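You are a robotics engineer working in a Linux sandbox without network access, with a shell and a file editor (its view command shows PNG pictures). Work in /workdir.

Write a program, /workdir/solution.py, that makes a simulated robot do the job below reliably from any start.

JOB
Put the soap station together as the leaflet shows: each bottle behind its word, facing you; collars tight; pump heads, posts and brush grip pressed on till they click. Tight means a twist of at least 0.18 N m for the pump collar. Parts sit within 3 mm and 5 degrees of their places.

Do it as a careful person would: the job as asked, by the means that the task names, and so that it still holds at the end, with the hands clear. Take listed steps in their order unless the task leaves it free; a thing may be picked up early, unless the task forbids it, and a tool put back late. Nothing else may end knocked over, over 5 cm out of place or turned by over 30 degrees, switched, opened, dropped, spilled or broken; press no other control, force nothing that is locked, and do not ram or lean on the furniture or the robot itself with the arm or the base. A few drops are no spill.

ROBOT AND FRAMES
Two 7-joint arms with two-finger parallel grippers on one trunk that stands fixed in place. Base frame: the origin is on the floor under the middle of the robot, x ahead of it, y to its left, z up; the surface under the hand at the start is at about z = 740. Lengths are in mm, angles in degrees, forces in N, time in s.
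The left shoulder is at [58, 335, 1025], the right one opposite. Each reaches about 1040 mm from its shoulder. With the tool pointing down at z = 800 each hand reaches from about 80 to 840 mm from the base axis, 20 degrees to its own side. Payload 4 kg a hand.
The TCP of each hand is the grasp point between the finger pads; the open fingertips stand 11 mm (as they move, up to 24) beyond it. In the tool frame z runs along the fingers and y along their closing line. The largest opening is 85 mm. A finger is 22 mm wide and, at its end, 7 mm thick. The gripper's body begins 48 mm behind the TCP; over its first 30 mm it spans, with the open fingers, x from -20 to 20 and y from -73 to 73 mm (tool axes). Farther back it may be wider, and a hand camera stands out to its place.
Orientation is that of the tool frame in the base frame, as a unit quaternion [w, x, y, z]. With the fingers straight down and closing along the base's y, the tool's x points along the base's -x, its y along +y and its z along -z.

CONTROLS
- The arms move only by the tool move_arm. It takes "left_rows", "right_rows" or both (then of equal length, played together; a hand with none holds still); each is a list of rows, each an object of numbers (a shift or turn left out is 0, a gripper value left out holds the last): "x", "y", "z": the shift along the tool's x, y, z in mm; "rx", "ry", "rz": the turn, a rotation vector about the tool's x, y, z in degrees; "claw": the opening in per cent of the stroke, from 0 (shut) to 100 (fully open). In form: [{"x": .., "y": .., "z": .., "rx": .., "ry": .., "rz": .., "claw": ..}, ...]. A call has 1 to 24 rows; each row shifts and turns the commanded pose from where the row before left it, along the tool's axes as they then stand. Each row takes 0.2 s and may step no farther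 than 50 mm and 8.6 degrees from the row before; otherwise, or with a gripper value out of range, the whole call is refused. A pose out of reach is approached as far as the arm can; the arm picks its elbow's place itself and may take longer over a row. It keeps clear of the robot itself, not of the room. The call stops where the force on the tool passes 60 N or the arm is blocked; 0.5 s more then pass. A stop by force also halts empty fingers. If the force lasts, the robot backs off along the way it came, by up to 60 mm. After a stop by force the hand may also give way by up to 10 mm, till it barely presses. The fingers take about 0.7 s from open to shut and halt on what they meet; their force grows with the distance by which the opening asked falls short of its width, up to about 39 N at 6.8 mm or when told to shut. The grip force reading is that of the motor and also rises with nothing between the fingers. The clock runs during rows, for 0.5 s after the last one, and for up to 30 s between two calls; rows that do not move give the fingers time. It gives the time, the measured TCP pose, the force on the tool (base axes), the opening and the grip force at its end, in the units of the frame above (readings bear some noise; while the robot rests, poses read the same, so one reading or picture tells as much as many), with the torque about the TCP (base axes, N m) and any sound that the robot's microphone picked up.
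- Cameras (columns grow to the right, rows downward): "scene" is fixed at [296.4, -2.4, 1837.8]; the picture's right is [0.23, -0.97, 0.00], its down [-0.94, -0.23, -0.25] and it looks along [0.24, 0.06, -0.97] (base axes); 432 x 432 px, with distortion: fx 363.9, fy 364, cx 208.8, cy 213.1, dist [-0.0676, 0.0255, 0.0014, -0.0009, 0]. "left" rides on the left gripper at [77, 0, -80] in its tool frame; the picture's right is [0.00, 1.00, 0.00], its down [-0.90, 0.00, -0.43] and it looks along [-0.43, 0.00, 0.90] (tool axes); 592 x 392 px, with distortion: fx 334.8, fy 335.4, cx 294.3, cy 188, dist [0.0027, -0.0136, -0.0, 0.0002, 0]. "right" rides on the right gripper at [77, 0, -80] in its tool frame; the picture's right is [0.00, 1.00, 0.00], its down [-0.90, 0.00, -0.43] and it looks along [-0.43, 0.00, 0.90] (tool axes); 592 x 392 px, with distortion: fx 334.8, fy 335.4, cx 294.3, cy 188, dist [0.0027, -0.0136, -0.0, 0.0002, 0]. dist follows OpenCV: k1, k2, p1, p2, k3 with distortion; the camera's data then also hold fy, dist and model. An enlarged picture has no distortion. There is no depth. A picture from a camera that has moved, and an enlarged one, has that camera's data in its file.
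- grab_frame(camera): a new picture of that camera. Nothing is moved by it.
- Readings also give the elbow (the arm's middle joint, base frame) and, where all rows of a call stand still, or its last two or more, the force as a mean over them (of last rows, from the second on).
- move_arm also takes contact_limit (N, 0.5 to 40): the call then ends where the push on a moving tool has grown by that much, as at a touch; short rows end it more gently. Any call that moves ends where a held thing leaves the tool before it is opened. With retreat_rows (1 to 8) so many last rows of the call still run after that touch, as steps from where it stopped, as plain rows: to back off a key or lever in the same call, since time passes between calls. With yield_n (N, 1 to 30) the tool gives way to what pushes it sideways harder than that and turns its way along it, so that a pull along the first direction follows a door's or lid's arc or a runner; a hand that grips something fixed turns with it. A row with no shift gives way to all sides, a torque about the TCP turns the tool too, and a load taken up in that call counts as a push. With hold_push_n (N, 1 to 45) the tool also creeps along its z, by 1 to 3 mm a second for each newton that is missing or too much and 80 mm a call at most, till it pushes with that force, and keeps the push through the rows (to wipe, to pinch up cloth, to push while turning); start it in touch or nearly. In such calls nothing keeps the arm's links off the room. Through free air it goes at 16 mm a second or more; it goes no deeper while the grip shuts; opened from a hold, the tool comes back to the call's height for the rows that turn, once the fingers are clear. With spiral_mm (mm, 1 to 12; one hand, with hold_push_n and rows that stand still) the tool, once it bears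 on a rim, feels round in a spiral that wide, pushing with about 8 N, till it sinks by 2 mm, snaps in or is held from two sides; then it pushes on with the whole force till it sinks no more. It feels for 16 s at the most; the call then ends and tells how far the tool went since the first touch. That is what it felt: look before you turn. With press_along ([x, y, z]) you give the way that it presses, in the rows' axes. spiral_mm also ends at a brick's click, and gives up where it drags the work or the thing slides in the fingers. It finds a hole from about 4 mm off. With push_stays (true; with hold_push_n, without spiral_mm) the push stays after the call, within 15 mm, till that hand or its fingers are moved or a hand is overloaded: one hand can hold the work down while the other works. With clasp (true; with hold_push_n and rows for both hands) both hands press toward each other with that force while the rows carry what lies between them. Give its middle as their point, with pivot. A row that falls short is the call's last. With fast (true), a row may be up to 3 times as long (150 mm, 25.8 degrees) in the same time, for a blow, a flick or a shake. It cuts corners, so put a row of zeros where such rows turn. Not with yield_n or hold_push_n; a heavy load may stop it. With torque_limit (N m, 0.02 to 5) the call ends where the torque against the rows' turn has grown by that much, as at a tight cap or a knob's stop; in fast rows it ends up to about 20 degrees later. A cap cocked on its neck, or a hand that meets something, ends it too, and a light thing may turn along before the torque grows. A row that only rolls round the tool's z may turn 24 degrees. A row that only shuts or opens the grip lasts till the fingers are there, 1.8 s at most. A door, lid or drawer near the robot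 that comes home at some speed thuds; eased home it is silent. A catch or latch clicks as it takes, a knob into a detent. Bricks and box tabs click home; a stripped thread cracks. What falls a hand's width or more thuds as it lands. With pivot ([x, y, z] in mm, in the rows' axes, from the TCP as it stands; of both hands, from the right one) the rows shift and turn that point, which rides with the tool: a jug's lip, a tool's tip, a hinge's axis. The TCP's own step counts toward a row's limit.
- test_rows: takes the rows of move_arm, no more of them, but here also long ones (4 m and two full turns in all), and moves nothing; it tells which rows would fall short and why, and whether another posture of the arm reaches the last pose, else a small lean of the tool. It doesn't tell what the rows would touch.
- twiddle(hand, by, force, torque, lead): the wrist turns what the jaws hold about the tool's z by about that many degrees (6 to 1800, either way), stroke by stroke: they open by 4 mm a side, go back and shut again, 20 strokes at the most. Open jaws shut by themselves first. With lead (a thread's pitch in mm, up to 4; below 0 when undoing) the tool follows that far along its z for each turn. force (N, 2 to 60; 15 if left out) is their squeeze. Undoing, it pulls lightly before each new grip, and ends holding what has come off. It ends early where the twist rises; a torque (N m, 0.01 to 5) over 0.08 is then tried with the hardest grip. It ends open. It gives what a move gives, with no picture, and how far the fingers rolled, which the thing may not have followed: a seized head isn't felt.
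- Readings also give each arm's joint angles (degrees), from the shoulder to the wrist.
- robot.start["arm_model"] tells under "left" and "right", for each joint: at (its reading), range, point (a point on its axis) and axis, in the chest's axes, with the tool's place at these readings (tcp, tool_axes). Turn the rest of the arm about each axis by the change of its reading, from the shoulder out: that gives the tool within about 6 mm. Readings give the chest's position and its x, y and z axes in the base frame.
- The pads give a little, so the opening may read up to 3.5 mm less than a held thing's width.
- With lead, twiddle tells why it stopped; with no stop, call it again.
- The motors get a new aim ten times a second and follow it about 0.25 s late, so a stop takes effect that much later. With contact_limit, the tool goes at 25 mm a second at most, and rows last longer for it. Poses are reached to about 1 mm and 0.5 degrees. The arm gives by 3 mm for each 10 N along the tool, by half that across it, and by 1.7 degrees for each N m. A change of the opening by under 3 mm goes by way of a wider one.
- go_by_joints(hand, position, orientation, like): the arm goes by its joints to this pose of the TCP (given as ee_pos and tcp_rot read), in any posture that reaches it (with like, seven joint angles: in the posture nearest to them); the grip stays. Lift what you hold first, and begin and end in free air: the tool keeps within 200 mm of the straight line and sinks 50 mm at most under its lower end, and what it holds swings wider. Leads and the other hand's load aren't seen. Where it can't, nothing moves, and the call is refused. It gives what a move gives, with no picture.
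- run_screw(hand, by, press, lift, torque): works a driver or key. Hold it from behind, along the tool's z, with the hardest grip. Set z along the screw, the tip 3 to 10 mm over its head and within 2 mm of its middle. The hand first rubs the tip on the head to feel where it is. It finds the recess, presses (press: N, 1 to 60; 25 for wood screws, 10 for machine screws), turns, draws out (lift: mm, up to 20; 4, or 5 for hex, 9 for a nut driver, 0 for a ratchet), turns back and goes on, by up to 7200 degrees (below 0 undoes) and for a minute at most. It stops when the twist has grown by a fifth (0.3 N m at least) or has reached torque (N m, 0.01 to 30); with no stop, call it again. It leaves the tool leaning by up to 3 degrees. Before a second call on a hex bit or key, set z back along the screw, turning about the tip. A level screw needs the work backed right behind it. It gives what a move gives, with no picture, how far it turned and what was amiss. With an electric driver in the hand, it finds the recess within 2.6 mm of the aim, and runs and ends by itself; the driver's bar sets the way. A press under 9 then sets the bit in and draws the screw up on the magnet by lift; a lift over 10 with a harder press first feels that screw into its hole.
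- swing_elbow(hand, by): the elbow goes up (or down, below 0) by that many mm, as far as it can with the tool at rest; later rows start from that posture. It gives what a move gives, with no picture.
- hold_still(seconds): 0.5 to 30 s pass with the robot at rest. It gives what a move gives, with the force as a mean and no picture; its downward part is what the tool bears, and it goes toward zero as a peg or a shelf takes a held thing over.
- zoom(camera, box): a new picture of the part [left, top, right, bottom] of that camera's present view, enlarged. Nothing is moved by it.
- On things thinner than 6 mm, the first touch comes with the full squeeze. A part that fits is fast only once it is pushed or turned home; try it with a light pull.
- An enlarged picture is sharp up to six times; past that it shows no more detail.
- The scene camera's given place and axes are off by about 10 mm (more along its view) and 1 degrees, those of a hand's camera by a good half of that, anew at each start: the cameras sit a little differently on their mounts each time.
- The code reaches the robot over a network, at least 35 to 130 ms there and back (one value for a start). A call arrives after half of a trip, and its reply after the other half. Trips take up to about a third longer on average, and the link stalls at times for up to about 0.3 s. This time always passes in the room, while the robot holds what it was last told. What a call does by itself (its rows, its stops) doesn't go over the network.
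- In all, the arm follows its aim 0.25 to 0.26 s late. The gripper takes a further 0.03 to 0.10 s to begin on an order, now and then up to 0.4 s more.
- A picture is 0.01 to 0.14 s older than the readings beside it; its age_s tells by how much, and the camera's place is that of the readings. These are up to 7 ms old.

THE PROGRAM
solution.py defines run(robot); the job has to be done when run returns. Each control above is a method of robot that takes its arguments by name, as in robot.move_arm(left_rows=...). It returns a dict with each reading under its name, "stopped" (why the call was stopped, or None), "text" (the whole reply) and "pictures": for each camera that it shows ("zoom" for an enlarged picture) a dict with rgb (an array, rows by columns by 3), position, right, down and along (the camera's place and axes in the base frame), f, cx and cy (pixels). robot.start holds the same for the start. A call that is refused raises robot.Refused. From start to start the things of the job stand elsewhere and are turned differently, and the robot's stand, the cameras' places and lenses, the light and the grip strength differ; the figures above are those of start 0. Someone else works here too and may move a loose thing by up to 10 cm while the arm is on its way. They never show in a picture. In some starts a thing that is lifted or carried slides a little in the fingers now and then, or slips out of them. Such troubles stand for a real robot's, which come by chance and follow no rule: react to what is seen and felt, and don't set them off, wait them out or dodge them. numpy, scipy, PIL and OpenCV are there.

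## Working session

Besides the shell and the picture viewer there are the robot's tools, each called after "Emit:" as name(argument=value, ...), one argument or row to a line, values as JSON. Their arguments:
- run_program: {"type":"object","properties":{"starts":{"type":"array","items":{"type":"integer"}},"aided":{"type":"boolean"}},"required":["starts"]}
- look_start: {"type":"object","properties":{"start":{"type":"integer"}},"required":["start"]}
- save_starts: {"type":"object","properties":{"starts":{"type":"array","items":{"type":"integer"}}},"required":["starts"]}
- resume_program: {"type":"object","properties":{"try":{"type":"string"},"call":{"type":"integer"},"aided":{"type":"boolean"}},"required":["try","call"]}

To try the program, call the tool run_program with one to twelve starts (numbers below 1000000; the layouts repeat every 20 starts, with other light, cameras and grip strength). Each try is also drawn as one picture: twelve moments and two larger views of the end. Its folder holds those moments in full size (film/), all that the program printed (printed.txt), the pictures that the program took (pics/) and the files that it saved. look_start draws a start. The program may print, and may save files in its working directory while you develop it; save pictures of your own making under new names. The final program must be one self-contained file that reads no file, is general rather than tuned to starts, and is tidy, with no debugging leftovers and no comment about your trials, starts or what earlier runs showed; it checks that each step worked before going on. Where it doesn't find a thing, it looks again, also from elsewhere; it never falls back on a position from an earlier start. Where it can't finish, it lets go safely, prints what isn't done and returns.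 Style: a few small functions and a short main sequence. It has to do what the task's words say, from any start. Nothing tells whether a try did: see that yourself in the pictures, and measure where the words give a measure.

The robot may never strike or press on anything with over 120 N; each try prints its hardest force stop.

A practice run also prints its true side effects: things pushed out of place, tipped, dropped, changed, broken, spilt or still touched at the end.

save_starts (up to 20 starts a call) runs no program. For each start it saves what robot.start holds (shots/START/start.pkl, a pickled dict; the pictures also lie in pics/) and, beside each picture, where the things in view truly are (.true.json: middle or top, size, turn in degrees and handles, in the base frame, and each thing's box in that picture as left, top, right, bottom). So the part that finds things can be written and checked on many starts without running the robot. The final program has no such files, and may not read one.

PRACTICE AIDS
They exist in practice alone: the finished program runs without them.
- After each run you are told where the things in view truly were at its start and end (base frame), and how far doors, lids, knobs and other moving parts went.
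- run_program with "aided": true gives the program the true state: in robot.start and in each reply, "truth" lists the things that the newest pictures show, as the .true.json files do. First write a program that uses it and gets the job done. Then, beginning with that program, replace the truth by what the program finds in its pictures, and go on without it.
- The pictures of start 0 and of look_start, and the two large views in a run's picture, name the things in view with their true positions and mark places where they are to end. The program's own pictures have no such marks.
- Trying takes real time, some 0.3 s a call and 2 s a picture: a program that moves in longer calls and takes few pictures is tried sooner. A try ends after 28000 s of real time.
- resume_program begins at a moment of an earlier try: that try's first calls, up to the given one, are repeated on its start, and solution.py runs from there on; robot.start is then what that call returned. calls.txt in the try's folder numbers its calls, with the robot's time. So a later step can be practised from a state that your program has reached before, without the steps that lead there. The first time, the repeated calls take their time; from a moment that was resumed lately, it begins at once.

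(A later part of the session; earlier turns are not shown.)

```bash
cd /workdir && sed -n 1010,1490p solution.py
```

```text
def find_again(bench, thing):
    """Look for a thing that was moved or dropped, ever farther round where it was last seen."""
    at, views, found = np.r_[thing.T[:2, 3], TABLE], [], []
    arm = min(bench.arms, key=lambda arm: norm(arm.shoulder - at))
    for winds, distance, within, enough in (((40, 155, 270), 330, 200, 0.7), ((220, 90), 450, 400, 0.55)):
        views += bench.views_of(arm, at, winds, distance)
        found += sightings(bench, thing, views, within)
        merit, T = max(found, key=lambda way: way[0], default=(0, None))
        if merit > enough:
            bench.shift(thing, T)
            if thing.kind.worded and thing.upright:
                read_word(bench, thing, views)
            return
    raise Unfinished("I lost sight of a part")


# ---------------------------------------------------------------- choosing grasps

SPARE_TAKING, SPARE_LEAVING = 16, 10


class Carry:
    """A way to move a thing to a goal: the arm, the tool's pose in the thing's frame, and the width there."""

    def __init__(self, arm, thing, hold, width, goal):
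        self.arm, self.thing, self.hold, self.width, self.goal = arm, thing, hold, width, goal


def fingertips_above(T, height, opening=40):
    """The tool's pose, raised if need be till its fingertips are at that height."""
    corners = [(side, 0, fingertip(opening)) for side in (-11, 11)]
    return raised(T, max(0, height - apply(T, corners)[:, 2].min()))


def hover(T, thing):
    return fingertips_above(T, thing.skin[:, 2].max() + 12)


def slant(T):
    """How far the tool leans from straight down; endless if the fingers close far off a level."""
    return round(180 - lean_of(T)) if abs(T[2, 1]) < 0.35 else np.inf


def pinches(T, width, thing):
    """Tell if both pads, and nothing else of the hand, meet the thing as the fingers shut to that width."""
    pad = np.array(list(itertools.product(range(-7, 8, 2), [width / 2], fingertip(width) - np.arange(1, 24, 2))))
    return (all(thing.distance(apply(T, pad * (1, side, 1))).min() < 1 for side in (1, -1))
            and all(Thing(hand(width + spare), T).gap([thing]) > 0.5 for spare in (SPARE_TAKING, 4)))


@functools.lru_cache(None)
def holds(kind, up, steepest):
    """The tool's poses in a thing's frame, each with the width, that grip it while that direction of it is up."""
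    thing = Thing(kind, nudge(np.r_[0, 0, 0, Rotation.align_vectors([(0, 0, 1)], [up])[0].as_rotvec(degrees=True)]))
    grips, foot, found = kind.grips if thing.upright else [*kind.grips, *kind.spare_grips], thing.skin[:, 2].min(), []
    for (width, place), tilt in itertools.product(grips, range(-180, 180, 15)):
        along, across = np.cos(np.radians(tilt)), np.sin(np.radians(tilt))
        rise = max(6 * along, -20 * along) + 11 * abs(across) + 2 * across ** 2
        T = thing.T @ place @ pose((0, 0, rise), pitch=180 + tilt) @ pose((0, 0, 6 - fingertip(width)))
        T = fingertips_above(T, foot + 2, width)
        if slant(T) <= steepest and pinches(T, width, thing):
            found.append((inv(thing.T) @ T, width))
    return found


def alike(kind, goal):
    """All the poses in which the thing is as good as at the goal."""
    goals = [goal @ pose(yaw=yaw) for yaw in range(0, 360, 360 if kind.worded else kind.period or 20)]
    return goals + [T @ pose((0, 0, kind.height), pitch=180) for T in goals if kind is DIVIDER]


def ways_to_carry(bench, thing, goals, steepest=62, lifted=True):
    """The ways to take the thing to one of the goals, each with its cost and the tool's poses above both ends."""
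    top, known = bench.top(thing), {}

    def cramp(T, opening):
        key = opening, *T.round(2).flat
        if key not in known:
            open_hand = Thing(hand(opening), T)
            gap = open_hand.gap(bench.things(thing)) if open_hand.skin[:, 2].min() > TABLE + 1 else 0
            known[key] = (4 / gap) ** 2 if gap > 1.5 else np.inf
        return known[key]

    up = tuple(thing.T[2, :3].round(3))
    for (hold, width), arm in itertools.product(holds(thing.kind, up, steepest), bench.arms):
        start = thing.T @ hold
        if arm.strain(start) == np.inf or cramp(start, width + SPARE_TAKING) == np.inf:
            continue
        for goal in goals:
            end = goal @ hold
            high = [raised(T, top + (max(hold[2, 3], 24) if lifted else 24) - T[2, 3]) for T in (start, end)]
            cost = sum(arm.strain(T) for T in (start, end, *high)) / 2 if slant(end) <= steepest else np.inf
            if cost < np.inf and cramp(end, width + SPARE_LEAVING) < np.inf:
                cost += cramp(start, width + SPARE_TAKING) + cramp(end, width + SPARE_LEAVING)
                cost += (slant(start) ** 2 + slant(end) ** 2) / 1800 + abs(arm.wind(start) - arm.wind(end)) / 600
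                yield cost + 0.1 * (arm is not bench.active), Carry(arm, thing, hold, width, goal), high


def plan(bench, things, goals, steepest=62, lifted=True):
    """The best way to carry one of the things that an arm can really follow, or None if there is none."""
    ways = [way for thing in things for way in ways_to_carry(bench, thing, goals, steepest, lifted)]
    ways.sort(key=lambda way: way[0])
    for arm in dict.fromkeys(carry.arm for _, carry, _ in ways):
        bench.use(arm)
        for _, carry, high in [way for way in ways if way[1].arm is arm][:8]:
            start, end = carry.thing.T @ carry.hold, carry.goal @ carry.hold
            route = bench.route(arm, start)
            if arm.can_follow([route[0], route[-1], start, *([*high, end] if lifted else [end, high[1]])]):
                return carry
    return None


def much_the_same(T, other):
    return norm(step_of(inv(other) @ T) / np.repeat((50, 20), 3)) < 1


def free_places(bench, thing, rest, near, keep_off):
    """For a few free spots of the table, the nearest first: the poses in which the thing may rest there."""
    points = np.c_[bench.spots.real, bench.spots.imag, np.full(len(bench.spots), TABLE + 4)]
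    room = clearance(points, [*bench.things(thing), *keep_off], 200)
    spots = bench.spots[room > norm(apply(rest, thing.kind.skin)[:, :2], axis=1).max() + 25]
    for _ in range(6):
        if len(spots):
            spot = spots[abs(spots - near[:2, 3] @ (1, 1j)).argmin()]
            poses = [pose((spot.real, spot.imag, 0), yaw_of(near) + turn) @ rest for turn in range(0, 360, 30)]
            yield [T for T in poses if not any(much_the_same(T, end) for end in bench.dead_ends)]
            spots = spots[abs(spots - spot) > 60]


def let_go(kind, T):
    """A thing as it ends up on the table when let go in this pose: from a slight lean it rights itself."""
    return Thing(kind, pose((*T[:2, 3], TABLE), yaw_of(T)) if lean_of(T) < 30 else T)


def plan_aside(bench, thing, near, keep_off=(), onward=()):
    """A way to put the thing on a free spot from which it can be carried to one of the onward poses, or None.

    It gets its best rest if that can be done; else the next one, at a spot from which a better one can be reached.
    """
    bench.dead_ends.append(thing.T)
    useful = []
    for rest in thing.kind.rests:
        onward = list(useful) or onward
        for goals in free_places(bench, thing, thing.kind.resting(*rest), near, keep_off):
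            goals = [T for T in goals if not onward or any(ways_to_carry(bench, let_go(thing.kind, T), onward))]
            useful += goals
            carry = plan(bench, [thing], goals)
            if carry:
                return carry
    return None


def plan_turn(bench):
    """Where the base is to be turned round, where it is to stand then, and the ground that it covers on the way."""
    start, yaw = bench.base.T[:3, 3], yaw_of(bench.base.T)
    skins = [(thing.skin, 100 if thing in bench.fixed or thing.kind.holder else 1)
             for thing in bench.things(bench.base)]
    ways = []
    for shift in itertools.product(range(-200, 1, 20), range(-80, 81, 20), [0]):
        pivot, home = start + shift, start + np.multiply(shift, min(1, 40 / max(1, norm(shift))))
        ground = [Thing(TURNING_CIRCLE, pose(pivot))]
        ground += [Thing(FOOTPRINT, T) for T in (pose((pivot + start) / 2, yaw), pose(home, -90))]
        cost = sum(weight for skin, weight in skins if clearance(skin, ground).min() < 8)
        ways.append((cost + norm(shift) / 100 + 100 * (home[0] > 690), pivot, home, ground))
    cost, pivot, home, ground = min(ways, key=lambda way: way[0])
    if cost >= 100:
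        raise Unfinished("there is no room to turn the base")
    return pivot, home, ground


# ---------------------------------------------------------------- handling

def refit(bench, thing, view):
    """Correct a resting thing's place from a close view."""
    seen, turns = Thing(thing.kind, thing.T), bool(thing.kind.period) or not thing.upright
    share = fit(seen, [view], bench.things(thing), 10, (4, 4, 0, 0, 0, 3 * turns))
    if share < 0.3:
        raise Lost(thing)
    if not np.isnan(share):
        bench.shift(thing, seen.T)


def take(bench, carry):
    """Look at the thing from close by, and shut the fingers on it."""
    arm, thing = carry.arm, carry.thing
    bench.use(arm)
    bench.travel(arm, hover(thing.T @ carry.hold, thing), opening=carry.width + SPARE_TAKING)
    refit(bench, thing, arm.look())
    grasp = thing.T @ carry.hold
    if not arm.settle(raised(hover(grasp, thing), -6)) or arm.move(grasp, 8, contact_limit=6)["stopped"]:
        arm.move(hover(grasp, thing), 15)
        raise Lost(thing)
    arm.grip(0)
    if abs(arm.opening - carry.width) > 3.5:
        release(arm, thing)
        raise Lost(thing)
    miss = step_of(inv(arm.T) @ grasp)[:3] * (1, 0, 1)
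    arm.load, arm.width, arm.held, arm.origin = thing, carry.width, pose(miss) @ inv(carry.hold), thing.T
    arm.sight = arm.look()


def release(arm, thing):
    arm.load = None
    arm.grip(arm.opening + SPARE_LEAVING + 0.5)
    arm.move(hover(arm.aim, thing), 20)


def seen_in_hand(view, kind, guess, reach=3, freedom=(0.5,) * 6):
    """How well the view shows a thing near a guessed pose in the tool frame, and the pose there that fits."""
    seen = Thing(kind, view.tool @ guess)
    share = fit(seen, [view], (), reach, freedom, frame=view.tool)
    return np.nan_to_num(share), inv(view.tool) @ seen.T


def allow_for_slide(arm, view):
    """Note the load's new pose in the fingers, if the view clearly shows it elsewhere than the earlier one did."""
    kind, down, freedom = arm.load.kind, -arm.T[2, :3], (2, 0.5, 2, 0.5, 2, 1.5)
    before = seen_in_hand(arm.sight, kind, arm.held, 5, freedom)[1]
    then, now = (seen_in_hand(each, kind, before)[0] for each in (arm.sight, view))
    if now > then - 0.15:
        return
    slides = [pose(depth * down + (side, 0, 0)) for depth in range(0, 28, 4) for side in (-5, 0, 5)]
    slides += [pose(2 * down, pitch=pitch) for pitch in (-10, -5, 5, 10)]
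    share, after = max((seen_in_hand(view, kind, slide @ before, 8, freedom) for slide in slides),
                       key=lambda way: way[0] - abs(step_of(way[1] @ inv(before))) @ np.repeat((0.004, 0.01), 3))
    gain, loss = share - now, then - seen_in_hand(arm.sight, kind, after)[0]
    if gain > 0.15 and loss > 0.1 and norm(after[:3, 3] - before[:3, 3]) > 2.2:
        arm.held, arm.sight = after @ inv(before) @ arm.held, view


def bring(bench, arm, goal):
    """Carry the load to just above the goal, and return the view from there."""
    bench.travel(arm, raised(goal, arm.load.kind.entry + 24) @ inv(arm.held))
    view = arm.look()
    allow_for_slide(arm, view)
    return view


def feel_in(arm, goal, click=False):
    """Let the load down into its place; tell if it went in, or clicked if it has to.

    Where it bears on a rim, it is lifted a little and tried at the likeliest spot not yet ruled out.
    """
    spots = np.add.outer(np.arange(-20, 21), 1j * np.arange(-20, 21)).ravel() / 4
    odds, aim, heights, clicks = np.exp(-abs(spots) ** 2 / 8), goal, [], arm.clicks
    entry, force, pace = arm.load.kind.entry, 3.5, 2
    if not arm.settle(raised(goal, entry + 22) @ inv(arm.held)):
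        return False
    for attempt in range(16):
        arm.move(raised(aim, -3 - force / 2) @ inv(arm.held), pace, contact_limit=force)
        check_hold(arm)
        x, y, high = arm.load.T[:3, 3] - goal[:3, 3]
        stuck = high > min(heights, default=np.inf) - 1.5
        heights.append(high)
        inside = high < max(entry - 1.5, heights[0] - 2)
        if arm.clicks > clicks if click else -4 < high < (5.5 if stuck else 3):
            return True
        if high < -4:
            return False
        if stuck:
            odds *= 1 - 0.9 * np.exp(-abs(spots - complex(x, y)) ** 2 / 1.2)
            aim = pose((spots[odds.argmax()].real, spots[odds.argmax()].imag, 0)) @ goal
            arm.move(raised(aim, high + 2) @ inv(arm.held), 15)
        elif inside:
            odds *= np.exp(-abs(spots - complex(x, y)) ** 2 / 8)
        force, pace = (min(22, 14 + attempt if inside else 5 + 1.5 * attempt), 2) if click else (7 if inside else 4, 1)
    return inside and not click


def set_down(bench, arm, goal):
    thing = arm.load
    bring(bench, arm, goal)
    feel_in(arm, goal)
    thing.T = goal
    release(arm, thing)


def put_aside(bench, carry):
    if not carry:
        raise Unfinished("I find no way to take a part and put it down anew")
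    take(bench, carry)
    set_down(bench, carry.arm, carry.goal)
    find_again(bench, carry.thing)


def seat_pose(bench, seat):
    """The pose of a seat, and the thing that bears it: the base, or the part at the foot of the same stack."""
    goal = bench.base.T @ pose(seat)
    for part in bench.mounted:
        if norm(part.T[:2, 3] - goal[:2, 3]) < 8:
            goal[:2, 3] = part.T[:2, 3]
            return goal, part
    return goal, bench.base


def sits(bench, arm, thing):
    """Tell if the thing shows where it was put, from where the hand is or else from two more sides."""
    views = [arm.look()]
    for winds in ((), (80, 230)):
        views += bench.views_of(arm, thing.T[:3, 3], winds, 280)
        seen = Thing(thing.kind, thing.T)
        share = fit(seen, views, bench.things(thing), 8, (2, 2, 2, 2, 2, 3))
        off = step_of(inv(thing.T) @ seen.T)
        if share > 0.4 and norm(off[:3]) < 4 and norm(off[3:5]) < 5:
            return True
    return False


def put_on(bench, carry, seat):
    """Bring the part to its seat, press it home and see that it stays there."""
    arm, thing = carry.arm, carry.thing
    goal, bearer = seat_pose(bench, seat)
    take(bench, carry)
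    view = bring(bench, arm, carry.goal)
    try:
        refit(bench, bearer, view)
    except Lost:
        raise Lost(bench.base) from None
    goal = seat_pose(bench, seat)[0] @ inv(goal) @ carry.goal
    if not feel_in(arm, goal, thing.kind.click):
        raise Lost(thing)
    release(arm, thing)
    thing.T = goal
    if not (thing.kind.click or sits(bench, arm, thing)):
        raise Lost(thing)


# ---------------------------------------------------------------- the steps

def persist(bench, step, *details):
    """Repeat a step till it tells that it is done, and look for whatever goes missing meanwhile."""
    for _ in range(12):
        try:
            put_back(bench)
            while bench.missing:
                find_again(bench, bench.missing.pop())
            if step(bench, *details):
                return
        except Lost as lost:
            bench.missing.add(bench.base if lost.thing in bench.mounted else lost.thing)
    raise Unfinished("it didn't work in several tries")


def put_back(bench):
    """Return whatever a hand holds to where it was taken."""
    for arm in bench.arms:
        if arm.load:
            set_down(bench, arm, arm.origin)


def clear(bench, ground, *but):
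    """Put a part aside that stands on this ground; tell if none is left."""
    for thing in bench.loose:
        if thing not in but and not thing.kind.holder and clearance(thing.skin, ground).min() < 8:
            put_aside(bench, plan_aside(bench, thing, thing.T, keep_off=ground))
            return False
    return True


def shift_to(bench, thing, goal, lift, within):
    """Move and turn a thing where it stands, lifting it barely or not at all; tell if it is at the goal."""
    if abs(step_of(inv(goal) @ thing.T)).max() < within:
        return True
    carry = plan(bench, [thing], [goal], lifted=False)
    if not carry:
        raise Unfinished("I can't reach a part to turn it")
    take(bench, carry)
    arm = carry.arm
    for T in (thing.T, goal):
        stopped = arm.move(raised(T, lift) @ inv(arm.held), 20)["stopped"]
        check_hold(arm)
        if stopped:
            break
    arm.move(raised(arm.aim, -lift), 8)
    release(arm, thing)
    thing.T = pose((*thing.T[:2, 3], goal[2, 3]), yaw_of(thing.T))
    refit(bench, thing, arm.look())
    return False


def turn_base(bench, pivot, home):
    """Make the next move of three: slide the base to the pivot, turn it there, slide it home; tell if it is home."""
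    base, yaw = bench.base, yaw_of(bench.base.T)
    if abs(wrap(yaw + 90)) < 10:
        return shift_to(bench, base, pose(home, -90), 6, 4)
    if shift_to(bench, base, pose(pivot, yaw), 6, 4):
        shift_to(bench, base, pose(pivot, -90), 6, 4)
    return False


def face_base(bench):
    """Have the words on the base face the robot."""
    if abs(wrap(yaw_of(bench.base.T) + 90)) > 12:
        pivot, home, ground = plan_turn(bench)
        persist(bench, clear, ground)
        persist(bench, turn_base, pivot, home)


def mount(bench, kind, seat):
    """Put a part of this kind on its seat. One that no hand can bring in one go is put down anew, or given room."""
    parts = [thing for thing in bench.loose if thing.kind is kind]
    goals = alike(kind, seat_pose(bench, seat)[0])
    carry = plan(bench, [thing for thing in parts if thing.upright or kind.holder], goals)
    if carry:
        put_on(bench, carry, seat)
        bench.loose.remove(carry.thing)
        bench.mounted.append(carry.thing)
        return True
    carry = plan_aside(bench, parts[0], pose((430, goals[0][1, 3] / 2, TABLE)), onward=goals)
    surroundings = Thing(Shape(disc(kind.span + 40, 0, 99)), pose((*parts[0].skin.mean(0)[:2], TABLE)))
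    if not carry and not clear(bench, [surroundings], parts[0]):
        return False
    put_aside(bench, carry)
    return False


def tighten(bench, collar):
    """Screw the collar down with an upright hand; tell if the twist rose to that of a tight collar."""
    carry = plan(bench, [collar], [collar.T], steepest=0, lifted=False)
    if not carry:
        raise Unfinished("I can't reach the collar to turn it")
    take(bench, carry)
    arm = carry.arm
    arm.move(raised(arm.aim, -4), 2, contact_limit=3)
    arm.load = None
    reply = arm.note(arm.robot.twiddle(hand=arm.side, by=1080, lead=3, torque=0.3))
    tight = "torque asked for" in reply["text"]
    collar.T = raised(collar.T, -5 * tight)
    arm.move(hover(arm.T, collar), 20)
    return tight


def point_spout(bench, head):
    """Turn the pump head till its spout points to the front; tell if it does."""
    arm, turns = bench.active, np.arange(-60, 60.1, 0.5)
    front = Thing(HEAD, pose(head.T[:3, 3], yaw_of(bench.base.T)))
    marks = spout_marks(front, arm.look(), turns)
    if marks.max() < 0.25 or abs(turns[marks.argmax()]) > 2:
        marks += sum(spout_marks(front, view, turns) for view in bench.views_of(arm, head.T[:3, 3], (80, 230), 280))
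    if marks.max() < 0.25:
        raise Lost(head)
    head.T = front.T @ pose(yaw=turns[marks.argmax()])
    return shift_to(bench, head, front.T, 0, 2.5)


def assemble(bench, todo):
    """Take the leaflet's steps in their order, striking each off the list when it is done."""
    survey(bench)
    face_base(bench)
    while todo:
        _, kind, seat = todo[0]
        persist(bench, mount, kind, seat)
        if kind is COLLAR:
            persist(bench, tighten, bench.mounted[-1])
        if kind is HEAD:
            persist(bench, point_spout, bench.mounted[-1])
        todo.pop(0)


def withdraw(bench):
    """Put down whatever is held and bring both hands clear."""
    try:
        put_back(bench)
        for arm in bench.arms:
            bench.park(arm)
    except Exception as trouble:
        print(f"Not done: bringing the hands clear ({trouble}).")


def run(robot):
    bench, todo = Bench(robot), list(STEPS)
    try:
        assemble(bench, todo)
    except Exception as trouble:
        print(f"Not done: {', '.join(name for name, _, _ in todo)} ({trouble}).")
    withdraw(bench)
```

Emit:
run_program(
  starts=[223,236,220,225,229,231],
)

```text
start 223: the program ran to its end; ended at 952 s after 444 calls; force stops 0; side effects: none; picture: runs/028_start223/film.png
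truly, at the start (base frame, mm): soap station base middle [549.0, 114.0, 764.0], turned 79.0 degrees; white soap bottle middle [441.0, 507.0, 795.0], turned -60.0 degrees; pump insert middle [646.0, 444.0, 810.0], turned 88.0 degrees; teal soap bottle middle [523.0, 335.0, 795.0], turned -93.0 degrees; pump insert middle [644.0, 384.0, 810.0], turned 88.0 degrees; sponge divider middle [519.0, -108.0, 783.0], turned -92.0 degrees; sponge grate middle [391.0, -362.0, 754.0], turned 156.0 degrees; brush head middle [404.0, 57.0, 762.0], turned -113.0 degrees; cloth rail middle [355.0, -183.0, 746.0], turned -107.0 degrees; pump collar middle [551.0, 414.0, 749.0], turned 73.0 degrees; pump head middle [376.0, 465.0, 749.0], turned -2.0 degrees; rail post middle [517.0, -168.0, 811.0], turned 88.0 degrees; pump collar middle [381.0, -17.0, 749.0], turned 129.0 degrees; pump head middle [339.0, 366.0, 749.0], turned 160.0 degrees; rail post middle [515.0, -221.0, 811.0], turned 88.0 degrees; brush grip middle [388.0, 177.0, 756.0], turned -166.0 degrees
truly, at the end (base frame, mm): soap station base middle [550.0, 115.0, 764.0], turned -90.0 degrees; white soap bottle middle [537.0, 62.0, 807.0], turned -90.0 degrees; teal soap bottle middle [537.0, -3.0, 807.0], turned -89.0 degrees; sponge divider middle [536.0, 175.0, 783.0], turned -90.0 degrees; sponge grate middle [537.0, 131.0, 766.0], turned 90.0 degrees; brush head middle [536.0, 221.0, 774.0], turned -78.0 degrees; cloth rail middle [602.0, 183.0, 885.0], turned -90.0 degrees; pump collar middle [537.0, 62.0, 858.0], turned 33.0 degrees; pump head middle [523.0, -3.0, 894.0], turned -90.0 degrees; rail post middle [601.0, 253.0, 833.0], turned 119.0 degrees; pump collar middle [537.0, -3.0, 858.0], turned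 132.0 degrees; pump head middle [523.0, 63.0, 894.0], turned -90.0 degrees; rail post middle [602.0, 113.0, 833.0], turned 118.0 degrees; brush grip middle [536.0, 221.0, 802.0], turned 172.0 degrees; pizza box lid flap middle [505.0, -603.0, 741.0], turned to 0.0 degrees (shut 90.0, open 0.0); pizza box left lid wing middle [399.0, -711.0, 741.0], turned to 0.0 degrees (shut 90.0, open 0.0)
truly, parts that move: pizza box lid flap turns from 90 (shut) to 0 (open) degrees: 0 at the start, 0 to 0 on the way, 0 at the end; pizza box left lid wing turns from 90 (shut) to 0 (open) degrees: 0 at the start, 0 to 0 on the way, 0 at the end

start 236: the program ran to its end; ended at 1221 s after 574 calls; force stops 0; side effects: none; picture: runs/028_start236/film.png
truly, at the start (base frame, mm): soap station base middle [636.0, 0.0, 764.0], turned 91.0 degrees; white soap bottle middle [581.0, 454.0, 795.0], turned -107.0 degrees; pump insert middle [674.0, 316.0, 810.0], turned 90.0 degrees; teal soap bottle middle [521.0, 204.0, 795.0], turned 104.0 degrees; pump insert middle [674.0, 256.0, 810.0], turned 90.0 degrees; sponge divider middle [663.0, -242.0, 783.0], turned -93.0 degrees; sponge grate middle [446.0, -432.0, 754.0], turned 133.0 degrees; brush head middle [529.0, -287.0, 762.0], turned -180.0 degrees; cloth rail middle [419.0, -187.0, 746.0], turned -99.0 degrees; pump collar middle [464.0, 438.0, 749.0], turned -107.0 degrees; pump head middle [491.0, -91.0, 749.0], turned 36.0 degrees; rail post middle [660.0, -302.0, 811.0], turned 87.0 degrees; pump collar middle [440.0, 242.0, 749.0], turned 101.0 degrees; pump head middle [395.0, -27.0, 749.0], turned 11.0 degrees; rail post middle [657.0, -355.0, 811.0], turned 87.0 degrees; brush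 grip middle [488.0, 6.0, 756.0], turned -120.0 degrees
truly, at the end (base frame, mm): soap station base middle [600.0, 13.0, 764.0], turned -90.0 degrees; white soap bottle middle [586.0, -39.0, 807.0], turned 89.0 degrees; teal soap bottle middle [586.0, -105.0, 807.0], turned -90.0 degrees; sponge divider middle [587.0, 73.0, 783.0], turned -90.0 degrees; sponge grate middle [588.0, 29.0, 766.0], turned 90.0 degrees; brush head middle [590.0, 118.0, 774.0], turned -149.0 degrees; cloth rail middle [653.0, 81.0, 885.0], turned -90.0 degrees; pump collar middle [586.0, -105.0, 858.0], turned -171.0 degrees; pump head middle [572.0, -40.0, 894.0], turned -90.0 degrees; rail post middle [652.0, 11.0, 833.0], turned 114.0 degrees; pump collar middle [586.0, -39.0, 858.0], turned 56.0 degrees; pump head middle [572.0, -105.0, 894.0], turned -91.0 degrees; rail post middle [653.0, 151.0, 833.0], turned 124.0 degrees; brush grip middle [590.0, 118.0, 802.0], turned -125.0 degrees

start 220: the program ran to its end; ended at 93 s after 46 calls; force stops 0; side effects: none; picture: runs/028_start220/film.png
truly, at the start (base frame, mm): soap station base middle [623.0, 30.0, 764.0], turned -90.0 degrees; white soap bottle middle [574.0, 335.0, 795.0], turned 15.0 degrees; pump insert middle [679.0, 325.0, 810.0], turned 97.0 degrees; teal soap bottle middle [463.0, 220.0, 795.0], turned -170.0 degrees; pump insert middle [687.0, 265.0, 810.0], turned 97.0 degrees; sponge divider middle [601.0, -188.0, 783.0], turned -94.0 degrees; sponge grate middle [510.0, -423.0, 754.0], turned -113.0 degrees; brush head middle [408.0, 51.0, 762.0], turned 24.0 degrees; cloth rail middle [413.0, -363.0, 746.0], turned 82.0 degrees; pump collar middle [639.0, 431.0,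 749.0], turned -13.0 degrees; pump head middle [429.0, -166.0, 749.0], turned 79.0 degrees; rail post middle [597.0, -248.0, 811.0], turned 86.0 degrees; pump collar middle [573.0, 224.0, 749.0], turned 167.0 degrees; pump head middle [425.0, 346.0, 749.0], turned -5.0 degrees; rail post middle [593.0, -301.0, 811.0], turned 86.0 degrees; brush grip middle [735.0, 64.0, 756.0], turned 121.0 degrees
truly, at the end (base frame, mm): soap station base middle [623.0, 30.0, 764.0], turned -90.0 degrees; white soap bottle middle [574.0, 335.0, 795.0], turned 15.0 degrees; pump insert middle [679.0, 325.0, 810.0], turned 97.0 degrees; teal soap bottle middle [463.0, 220.0, 795.0], turned -170.0 degrees; pump insert middle [687.0, 265.0, 810.0], turned 97.0 degrees; sponge divider middle [601.0, -188.0, 783.0], turned -94.0 degrees; sponge grate middle [510.0, -423.0, 754.0], turned -113.0 degrees; brush head middle [408.0, 51.0, 762.0], turned 24.0 degrees; cloth rail middle [413.0, -363.0, 746.0], turned 82.0 degrees; pump collar middle [639.0, 431.0, 749.0], turned -13.0 degrees; pump head middle [429.0, -166.0, 749.0], turned 79.0 degrees; rail post middle [597.0, -248.0, 811.0], turned 86.0 degrees; pump collar middle [573.0, 224.0, 749.0], turned 167.0 degrees; pump head middle [425.0, 346.0, 749.0], turned -5.0 degrees; rail post middle [593.0, -301.0, 811.0], turned 86.0 degrees; brush grip middle [735.0, 64.0, 756.0], turned 121.0 degrees
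truly, parts that move: pizza box lid flap turns from 90 (shut) to 0 (open) degrees: 0 at the start, 0 to 0 on the way, 0 at the end
Not done: sponge grate, sponge divider, brush head, brush grip, HANDS bottle, DISHES bottle, DISHES insert, HANDS insert, DISHES collar, HANDS collar, DISHES pump head, HANDS pump head, left post, right post, cloth rail (I can't make out the base).

start 225: the program ran to its end; ended at 812 s after 388 calls; force stops 0; side effects: none; picture: runs/028_start225/film.png
truly, at the start (base frame, mm): soap station base middle [598.0, -48.0, 764.0], turned -93.0 degrees; white soap bottle middle [386.0, 325.0, 795.0], turned -65.0 degrees; pump insert middle [596.0, 237.0, 810.0], turned 109.0 degrees; teal soap bottle middle [437.0, 224.0, 795.0], turned 82.0 degrees; pump insert middle [615.0, 181.0, 810.0], turned 109.0 degrees; sponge divider middle [603.0, -250.0, 783.0], turned -89.0 degrees; sponge grate middle [379.0, -464.0, 754.0], turned -42.0 degrees; brush head middle [500.0, -455.0, 762.0], turned 99.0 degrees; cloth rail middle [422.0, -273.0, 746.0], turned 167.0 degrees; pump collar middle [646.0, 348.0, 749.0], turned -152.0 degrees; pump head middle [357.0, 64.0, 749.0], turned 174.0 degrees; rail post middle [604.0, -310.0, 811.0], turned 91.0 degrees; pump collar middle [482.0, 90.0, 749.0], turned -73.0 degrees; pump head middle [344.0, 199.0, 749.0], turned 90.0 degrees; rail post middle [605.0, -363.0, 811.0], turned 91.0 degrees; brush grip middle [468.0, -131.0, 756.0], turned 172.0 degrees
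truly, at the end (base frame, mm): soap station base middle [598.0, -48.0, 764.0], turned -93.0 degrees; white soap bottle middle [581.0, -99.0, 807.0], turned -92.0 degrees; pump insert middle [577.0, -165.0, 836.0], turned 76.0 degrees; teal soap bottle middle [577.0, -164.0, 807.0], turned -94.0 degrees; pump insert middle [582.0, -99.0, 836.0], turned 83.0 degrees; sponge divider middle [587.0, 14.0, 783.0], turned -94.0 degrees; sponge grate middle [586.0, -29.0, 766.0], turned -93.0 degrees; brush head middle [591.0, 60.0, 774.0], turned 146.0 degrees; cloth rail middle [654.0, 17.0, 885.0], turned -93.0 degrees; pump collar middle [581.0, -99.0, 858.0], turned 161.0 degrees; pump head middle [567.0, -98.0, 894.0], turned -94.0 degrees; rail post middle [649.0, -53.0, 833.0], turned 117.0 degrees; pump collar middle [577.0, -164.0, 858.0], turned -121.0 degrees; pump head middle [563.0, -164.0, 894.0], turned -94.0 degrees; rail post middle [658.0, 87.0, 833.0], turned 99.0 degrees; brush grip middle [591.0, 60.0, 802.0], turned 179.0 degrees
truly, parts that move: pizza box lid flap turns from 90 (shut) to 0 (open) degrees: 0 at the start, 0 to 0 on the way, 0 at the end

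start 229: the program ran to its end; ended at 1182 s after 555 calls; force stops 0; side effects: none; picture: runs/028_start229/film.png
truly, at the start (base frame, mm): soap station base middle [475.0, -22.0, 764.0], turned 178.0 degrees; white soap bottle middle [323.0, 366.0, 795.0], turned -178.0 degrees; pump insert middle [610.0, 189.0, 810.0], turned 89.0 degrees; teal soap bottle middle [498.0, 115.0, 795.0], turned 41.0 degrees; pump insert middle [609.0, 129.0, 810.0], turned 89.0 degrees; sponge divider middle [521.0, -319.0, 783.0], turned -100.0 degrees; sponge grate middle [367.0, -437.0, 754.0], turned 121.0 degrees; brush head middle [505.0, -152.0, 762.0], turned 120.0 degrees; cloth rail middle [297.0, -286.0, 746.0], turned -74.0 degrees; pump collar middle [418.0, 261.0, 749.0], turned -74.0 degrees; pump head middle [297.0, 156.0, 749.0], turned -133.0 degrees; rail post middle [510.0, -378.0, 811.0], turned 80.0 degrees; pump collar middle [286.0, -54.0, 749.0], turned 4.0 degrees; pump head middle [388.0, -155.0, 749.0], turned -163.0 degrees; rail post middle [501.0, -430.0, 811.0], turned 80.0 degrees; brush grip middle [393.0, -263.0, 756.0], turned 154.0 degrees
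truly, at the end (base frame, mm): soap station base middle [475.0, -60.0, 764.0], turned -90.0 degrees; white soap bottle middle [462.0, -112.0, 807.0], turned -90.0 degrees; teal soap bottle middle [462.0, -178.0, 807.0], turned -89.0 degrees; sponge divider middle [461.0, 0.0, 783.0], turned -90.0 degrees; sponge grate middle [463.0, -44.0, 766.0], turned 90.0 degrees; brush head middle [463.0, 46.0, 774.0], turned 131.0 degrees; cloth rail middle [528.0, 8.0, 885.0], turned -90.0 degrees; pump collar middle [462.0, -112.0, 858.0], turned -118.0 degrees; pump head middle [448.0, -178.0, 894.0], turned -90.0 degrees; rail post middle [527.0, 78.0, 833.0], turned 129.0 degrees; pump collar middle [462.0, -178.0, 858.0], turned -40.0 degrees; pump head middle [448.0, -112.0, 894.0], turned -90.0 degrees; rail post middle [527.0, -62.0, 833.0], turned 128.0 degrees; brush grip middle [463.0, 46.0, 802.0], turned -173.0 degrees; post holder middle [510.0, -373.0, 753.0], turned -100.0 degrees; pizza box lid flap middle [455.0, -803.0, 741.0], turned to 0.0 degrees (shut 90.0, open 0.0)
truly, parts that move: pizza box lid flap turns from 90 (shut) to 0 (open) degrees: 0 at the start, 0 to 0 on the way, 0 at the end

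start 231: the program ran to its end; ended at 826 s after 382 calls; force stops 0; side effects: none; picture: runs/028_start231/film.png
truly, at the start (base frame, mm): soap station base middle [503.0, 67.0, 764.0], turned -87.0 degrees; white soap bottle middle [379.0, 400.0, 795.0], turned -104.0 degrees; pump insert middle [559.0, 348.0, 810.0], turned 90.0 degrees; teal soap bottle middle [468.0, 273.0, 795.0], turned -89.0 degrees; pump insert middle [559.0, 288.0, 810.0], turned 90.0 degrees; sponge divider middle [602.0, -185.0, 783.0], turned -88.0 degrees; sponge grate middle [424.0, -263.0, 754.0], turned -55.0 degrees; brush head middle [384.0, -371.0, 762.0], turned -2.0 degrees; cloth rail middle [328.0, 9.0, 746.0], turned -59.0 degrees; pump collar middle [358.0, 521.0, 749.0], turned 90.0 degrees; pump head middle [366.0, 264.0, 749.0], turned 156.0 degrees; rail post middle [604.0, -245.0, 811.0], turned 92.0 degrees; pump collar middle [341.0, 128.0, 749.0], turned 37.0 degrees; pump head middle [265.0, -172.0, 749.0], turned 7.0 degrees; rail post middle [606.0, -298.0, 811.0], turned 92.0 degrees; brush grip middle [311.0, -291.0, 756.0], turned 117.0 degrees
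truly, at the end (base frame, mm): soap station base middle [503.0, 67.0, 764.0], turned -87.0 degrees; white soap bottle middle [493.0, 13.0, 807.0], turned -87.0 degrees; teal soap bottle middle [496.0, -52.0, 807.0], turned -87.0 degrees; sponge divider middle [486.0, 126.0, 783.0], turned -87.0 degrees; sponge grate middle [489.0, 82.0, 766.0], turned -87.0 degrees; brush head middle [486.0, 171.0, 774.0], turned 49.0 degrees; cloth rail middle [551.0, 138.0, 885.0], turned -87.0 degrees; pump collar middle [496.0, -52.0, 858.0], turned 15.0 degrees; pump head middle [479.0, 13.0, 894.0], turned -87.0 degrees; rail post middle [555.0, 68.0, 833.0], turned 123.0 degrees; pump collar middle [493.0, 13.0, 858.0], turned 21.0 degrees; pump head middle [481.0, -54.0, 894.0], turned -86.0 degrees; rail post middle [547.0, 207.0, 833.0], turned 106.0 degrees; brush grip middle [486.0, 171.0, 802.0], turned 147.0 degrees; pizza box lid flap middle [455.0, -653.0, 741.0], turned to 0.0 degrees (shut 90.0, open 0.0); pizza box left lid wing middle [349.0, -761.0, 741.0], turned to 0.0 degrees (shut 90.0, open 0.0)
truly, parts that move: pizza box lid flap turns from 90 (shut) to 0 (open) degrees: 0 at the start, 0 to 0 on the way, 0 at the end; pizza box left lid wing turns from 90 (shut) to 0 (open) degrees: 0 at the start, 0 to 0 on the way, 0 at the end
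```

```bash
cd /workdir; ls runs/028_start220 runs/028_start220/pics | head -60; cat runs/028_start220/calls.txt | cut -c1-160 | head -50; cat src/z_dev.py; cat dev/dv.py
```

```text
runs/028_start220:
calls.txt
film
film.png
pics
printed.txt
solution.py

runs/028_start220/pics:
000_left.json
000_left.png
000_right.json
000_right.png
000_scene.json
000_scene.png
002_left.json
002_left.png
004_right.json
004_right.png
008_left.json
008_left.png
011_left.json
011_left.png
013_left.json
013_left.png
016_left.json
016_left.png
018_left.json
018_left.png
022_left.json
022_left.png
026_left.json
026_left.png
028_left.json
028_left.png
031_left.json
031_left.png
035_right.json
035_right.png
038_right.json
038_right.png
040_right.json
040_right.png
043_right.json
043_right.png
046_right.json
046_right.png
050_right.json
050_right.png
052_right.json
052_right.png
056_right.json
056_right.png
1 1.9 s go_by_joints
2 2.0 s grab_frame
3 4.0 s go_by_joints
4 4.1 s grab_frame
5 7.2 s move_arm
6 9.2 s move_arm
7 9.3 s grab_frame
8 13.2 s move_arm
9 13.3 s grab_frame
10 16.8 s move_arm
11 16.9 s grab_frame
12 20.3 s move_arm
13 20.4 s grab_frame
14 23.7 s move_arm
15 23.8 s grab_frame
16 26.5 s move_arm
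17 27.4 s move_arm
18 27.5 s grab_frame
19 28.6 s move_arm
20 32.0 s move_arm
21 32.1 s grab_frame
22 35.8 s move_arm
23 35.9 s grab_frame
24 39.4 s move_arm
25 39.5 s grab_frame
26 51.0 s move_arm
27 53.8 s move_arm
28 53.8 s grab_frame
29 57.3 s move_arm
30 57.4 s grab_frame
31 60.9 s move_arm
32 61.0 s grab_frame
33 64.3 s move_arm
34 64.4 s grab_frame
35 67.1 s move_arm
36 68.1 s move_arm
37 68.2 s grab_frame
38 69.3 s move_arm
39 72.7 s move_arm
40 72.7 s grab_frame
41 76.4 s move_arm
42 76.5 s grab_frame
43 80.2 s move_arm
44 81.2 s move_arm
45 81.3 s grab_frame
46 92.8 s move_arm


import pickle, time
np.set_printoptions(precision=1, suppress=True, linewidth=200)
_LOG = open('log.txt', 'w'); _SN = []; _S = dict(t=0, truth=None, tag='')
def log(*a): print(f"{_S['t']:4.0f}", *[f'{x:.2f}' if isinstance(x, float) else x for x in a], file=_LOG, flush=True)
def kind_name(k): return next(n for n, v in globals().items() if v is k)
def log_reply(arm, r):
    _S['t'] = r['t']; s = arm.side
    extra = [l for l in r['text'].split('\n') if not l.startswith(('t:', 'right_', 'left_', 'chest', 'left joints', 'right joints'))]
    log('   ', s[0], arm.T[:3, 3], 'F', np.array(r[s + '_force']), 'w', arm.opening, 'j', np.round(arm.joints).astype(int), extra or '')
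def log_picture(arm, pic):
    _SN.append(dict(tag=_S['tag'], side=arm.side, pic=pic, T=arm.T.copy(), w=arm.opening, truth=_S['truth'], cal=arm.camera_error.copy(), t=_S['t']))
    with open('snaps.pk', 'ab') as f: pickle.dump(_SN[-1], f)
    log('picture', len(_SN) - 1)
_N = {'soap station base': BASE, 'sponge grate': GRATE, 'sponge divider': DIVIDER, 'brush head': BRUSH, 'brush grip': GRIP, 'white soap bottle': WHITE, 'teal soap bottle': TEAL, 'pump insert': INSERT, 'pump collar': COLLAR, 'pump head': HEAD, 'rail post': POST, 'cloth rail': RAIL}
def log_fit(tag, thing, share):
    k = thing.kind; c = apply(thing.T, (0, -14.6 * (k is HEAD), k.height / 2))
    tr = [t for s in (_SN if tag == 'survey' else _SN[-1:]) for t in s['truth'] or [] if _N.get(t['name']) is k]
    t = min(tr, key=lambda t: norm(c - t['centre'])) if tr else None
    log('FIT', tag, kind_name(k), f'{share:.2f}', c, f'yaw {yaw_of(thing.T):.1f} tilt {np.degrees(np.arccos(np.clip(thing.T[2, 2], -1, 1))):.1f}', *(['| off', c - t['centre'], 'true yaw', t['yaw'], 'tilt', t['tilt']] if t else []))
    with open('snaps.pk', 'ab') as f: pickle.dump(dict(fit=tag, kind=kind_name(k), T=thing.T.copy(), share=share, n=len(_SN) - 1), f)
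class _Spy:
    def __init__(s, r): s.r = r; s.start = r.start; s.Refused = r.Refused
    def __getattr__(s, n):
        def f(**kw):
            r = getattr(s.r, n)(**kw)
            if n == 'grab_frame': _S['truth'] = r.get('truth')
            return r
        return f
_run = run
def run(robot):
    t0 = time.process_time(); _run(_Spy(robot)); log('cpu', time.process_time() - t0)
import sys,pickle,time,glob
sys.path.insert(0,'/workdir/dev')
src=''.join(open(f).read() for f in sorted(glob.glob('/workdir/src/[a-y]_*.py')))
src+='''
def log(*a): print(*[f'{x:.2f}' if isinstance(x, float) else x for x in a])
def kind_name(k): return next(n for n, v in globals().items() if v is k and n.isupper())
def log_reply(*a): pass
def log_picture(*a): pass
def log_fit(tag,thing,share): log('FIT',tag,kind_name(thing.kind),float(share),step_of(thing.T))
'''
open('/tmp/sol_dev.py','w').write(src); sys.path.insert(0,'/tmp')
import sol_dev
from sol_dev import *
from show import sheet
np.set_printoptions(precision=2,suppress=True,linewidth=180)
class FA:
    def __init__(s,side='left'): s.camera_error=np.eye(4); s.opening=85; s.T=np.eye(4); s.side=side; s.mounts=[np.eye(4)]
def records(path):
    out=[]
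    with open(path,'rb') as f:
        while True:
            try: r=pickle.load(f)
            except EOFError: break
            out+=r if isinstance(r,list) else [r]
    return out
def load(path,cal=None,only=None):
    S=[s for s in records(path) if 'pic' in s]; arms={k:FA(k) for k in('left','right')}
    for k in arms:
        if cal=='run':
            c=[s['cal'] for s in S if s['side']==k]
            if c and abs(c[-1]-np.eye(4)).max()>0: arms[k].camera_error=c[-1]
            else:
                l=[l for l in open(path.replace('snaps.pk','log.txt')) if 'calibrate '+k in l]
                if l: arms[k].camera_error=nudge(np.array(l[-1].split('[')[2].split(']')[0].split(),float))
        elif cal: arms[k].camera_error=nudge(np.array(cal[k]))
    V=[]
    for i,s in enumerate(S):
        if only is not None and i not in only: V.append(None); continue
        a=arms[s['side']]; a.T=s['T']; a.opening=s['w']; v=View(s['pic'],a); v.rgb=s['pic']['rgb']; v.tag=s['tag']; v.side=s['side']; v.truth=s.get('truth'); v.tool=s['T']; v.t=s.get('t'); V.append(v)
    return V,arms
NAMES={'soap station base':BASE,'sponge grate':GRATE,'sponge divider':DIVIDER,'brush head':BRUSH,'brush grip':GRIP,'white soap bottle':WHITE,'teal soap bottle':TEAL,'pump insert':INSERT,'pump collar':COLLAR,'pump head':HEAD,'rail post':POST,'cloth rail':RAIL}
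KN={v:k for k,v in NAMES.items()}
def true_things(truth):
    out=[]
    for t in truth:
        if t['name'] in NAMES:
            k=NAMES[t['name']]; T=pose((*t['centre'][:2],t['centre'][2]-t['size'][2]/2),t['yaw'])
            if k is HEAD: T=T@pose((0,14.6,0))
            th=Thing(k,T); th.name=t['name']
            if not any(o.kind is k and norm(o.T[:3,3]-T[:3,3])<6 for o in out): out.append(th)
    return out
def undist(v): return (np.exp(v.image)-20).clip(0,255).astype(np.uint8)
def overlay(v,things,scale=1,others=(),crop=None,mask=False):
    im=undist(v)
    if mask: im=(im*(.6+.4*v.free[...,None])+(1-v.free[...,None])*np.array([0,0,60])).clip(0,255).astype(np.uint8)
    im=cv2.resize(im,None,fx=scale,fy=scale,interpolation=cv2.INTER_CUBIC)
    for t in things:
        P,_=visible_edges(t,v,[o for o in list(things)+list(others) if o is not t])
        for p in (v.project(apply(t.T,P))+.5)*scale-.5: cv2.circle(im,(int(p[0]*16),int(p[1]*16)),12,(255,0,0),-1,cv2.LINE_AA,4)
    if crop:
        t=things[0]; c=(v.project(apply(t.T,[0,0,getattr(t.kind,'height',0)*.7]))*scale).astype(int).clip(0,np.array(im.shape[1::-1])-1); im=cv2.copyMakeBorder(im,crop,crop,crop,crop,0); im=im[c[1]+crop//2:c[1]+crop//2*3,c[0]+crop//2:c[0]+crop//2*3]
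    return im
```

View /workdir/runs/028_start236/film.png

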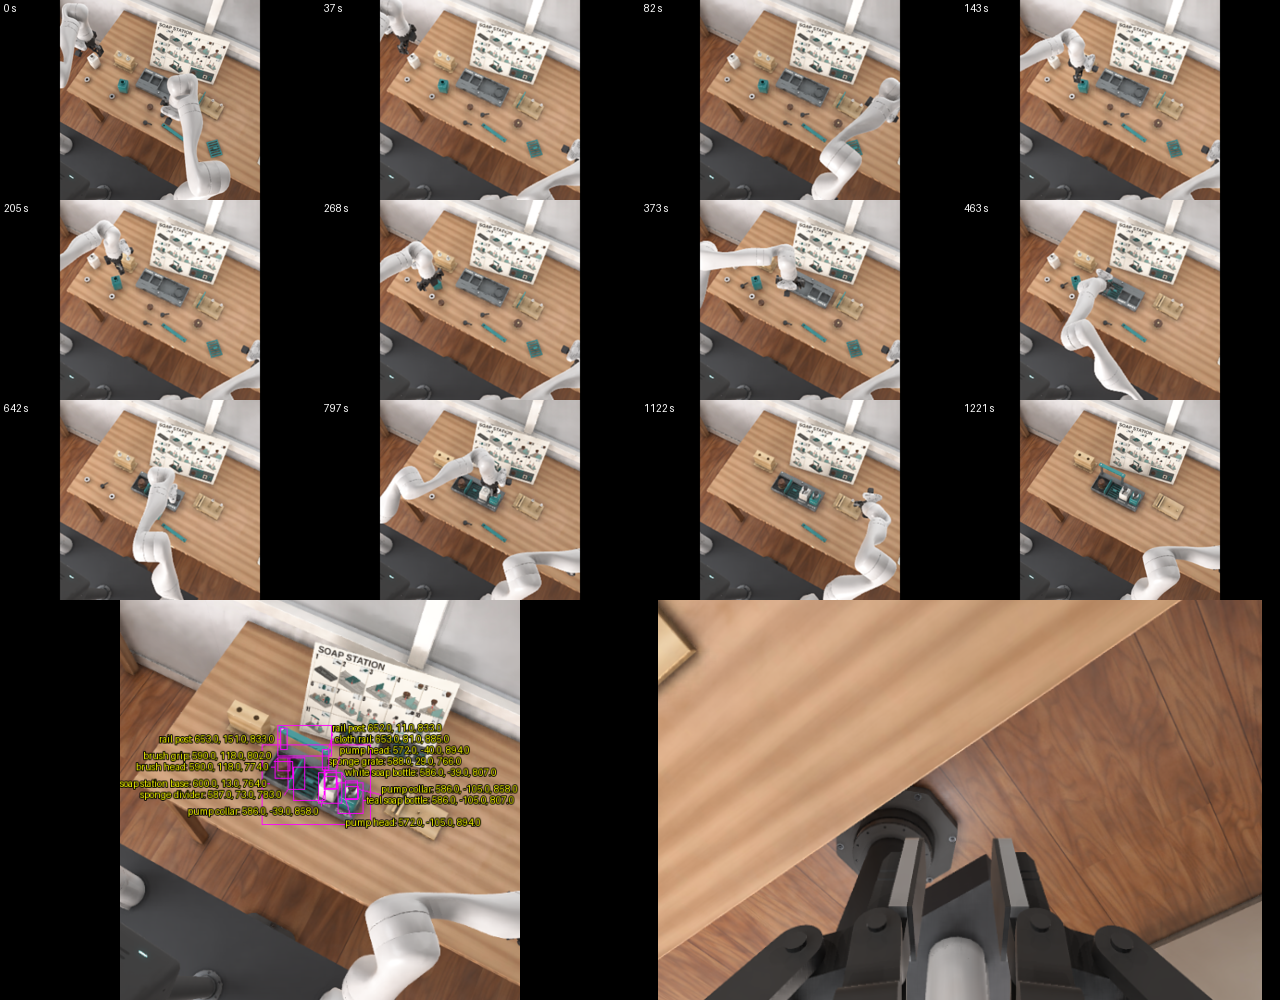

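```bash
cd /workdir && cat runs/028_start220/pics/056_right.json; echo; ls runs/028_start236/pics | grep png | head -60 | tr '\n' ' '; ls runs/028_start236/pics | grep -c png; cat dev/show.py; cat dev/sub.py; ls dev; ls -d runs/*/snaps.pk | wc -l
```

```text
{"position": [460.1, -1.3, 1052.2], "right": [-0.0671, 0.9952, 0.0716], "down": [0.8461, 0.0188, 0.5327], "along": [0.5287, 0.0964, -0.8433], "f": 334.8, "cx": 294.3, "cy": 188.0, "fy": 335.4, "dist": [0.0027, -0.0136, -0.0, 0.0002, 0], "model": "radial", "age_s": 0.027}
000_left.png 000_right.png 000_scene.png 003_left.png 005_right.png 009_left.png 011_left.png 014_left.png 016_left.png 019_left.png 023_left.png 026_left.png 029_left.png 032_left.png 037_right.png 040_right.png 042_right.png 045_right.png 048_right.png 052_right.png 055_right.png 058_right.png 063_left.png 066_left.png 068_left.png 071_left.png 073_left.png 075_left.png 079_left.png 085_left.png 090_left.png 094_left.png 102_left.png 105_left.png 107_left.png 113_left.png 118_left.png 121_left.png 129_left.png 131_left.png 133_left.png 138_left.png 142_left.png 147_left.png 155_left.png 157_left.png 159_left.png 164_left.png 168_left.png 174_left.png 179_left.png 183_left.png 191_left.png 198_left.png 203_left.png 205_left.png 207_left.png 212_left.png 216_left.png 222_left.png 135
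import pickle,sys,numpy as np
from PIL import Image,ImageDraw
def sheet(ims,labels,out,cols=3,scale=1):
    ims=[Image.fromarray(np.ascontiguousarray(i)) for i in ims]
    if scale!=1: ims=[i.resize((int(i.width*scale),int(i.height*scale)),Image.LANCZOS) for i in ims]
    w=max(i.width for i in ims);h=max(i.height for i in ims)
    M=Image.new('RGB',(w*cols,h*((len(ims)+cols-1)//cols)))
    for k,i in enumerate(ims):
        ImageDraw.Draw(i).text((2,2),str(labels[k]),fill=(255,255,0)); M.paste(i,((k%cols)*w,(k//cols)*h))
    M.save(out)
if __name__=='__main__':
    S=pickle.load(open(sys.argv[1],'rb')); tags=sys.argv[2].split(',')
    k=[i for i,s in enumerate(S) if s['tag'] in tags or str(i) in tags]
    sheet([S[i]['pic']['rgb'] for i in k],[f"{i} {S[i]['tag']}" for i in k],sys.argv[3] if len(sys.argv)>3 else '/tmp/m.png',int(sys.argv[4]) if len(sys.argv)>4 else 3,float(sys.argv[5]) if len(sys.argv)>5 else 1)
def sub(f,a,b):
    f='/workdir/src/'+f; s=open(f).read(); assert s.count(a)==1,(f,a,s.count(a)); open(f,'w').write(s.replace(a,b))
def tail(f,marker,new):
    f='/workdir/src/'+f; s=open(f).read(); open(f,'w').write(s[:s.index(marker)]+new)
def func(f,name,new,indent=''):
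    """replace def/class `name` by new"""
    import re
    f='/workdir/src/'+f; s=open(f).read()
    m=re.search(r'^'+indent+r'(def|class) '+name+r'\b.*?(?=^\n*'+(indent+r'(def |@)|^\n*' if indent else '')+r'[^\s]|\Z)',s[:] ,re.S|re.M)
    i=m.start(); body=s[i:].split('\n'); n=1
    while n<len(body) and (not body[n].strip() or body[n].startswith(indent+' ')): n+=1
    while not body[n-1].strip(): n-=1
    open(f,'w').write(s[:i]+new.strip('\n')+'\n'+'\n'.join(body[n:]))
C.pkl
ba.py
basefit.py
cal0.pkl
cal20.pkl
cal22.pkl
cal23.pkl
cal29.pkl
cal34.pkl
cal39.pkl
cases.txt
drops.py
dv.py
e1.py
e2.py
e3.py
e4.py
e5.py
e6.py
edge.py
ev.sh
fits.py
geo.py
lastv.py
layouts.py
lg.py
lib0.py
lib1.py
lint.py
pics.py
rect.py
show.py
slides.py
sub.py
t1.py
t10.py
t11.py
t12.py
t13.py
t14.py
t15.py
t16.py
t17.py
t2.py
t3.py
t4.py
t5.py
t6.py
t7.py
t8.py
t9.py
x1.py
xdrop.py
xlib.py
xspoil.py
75
```

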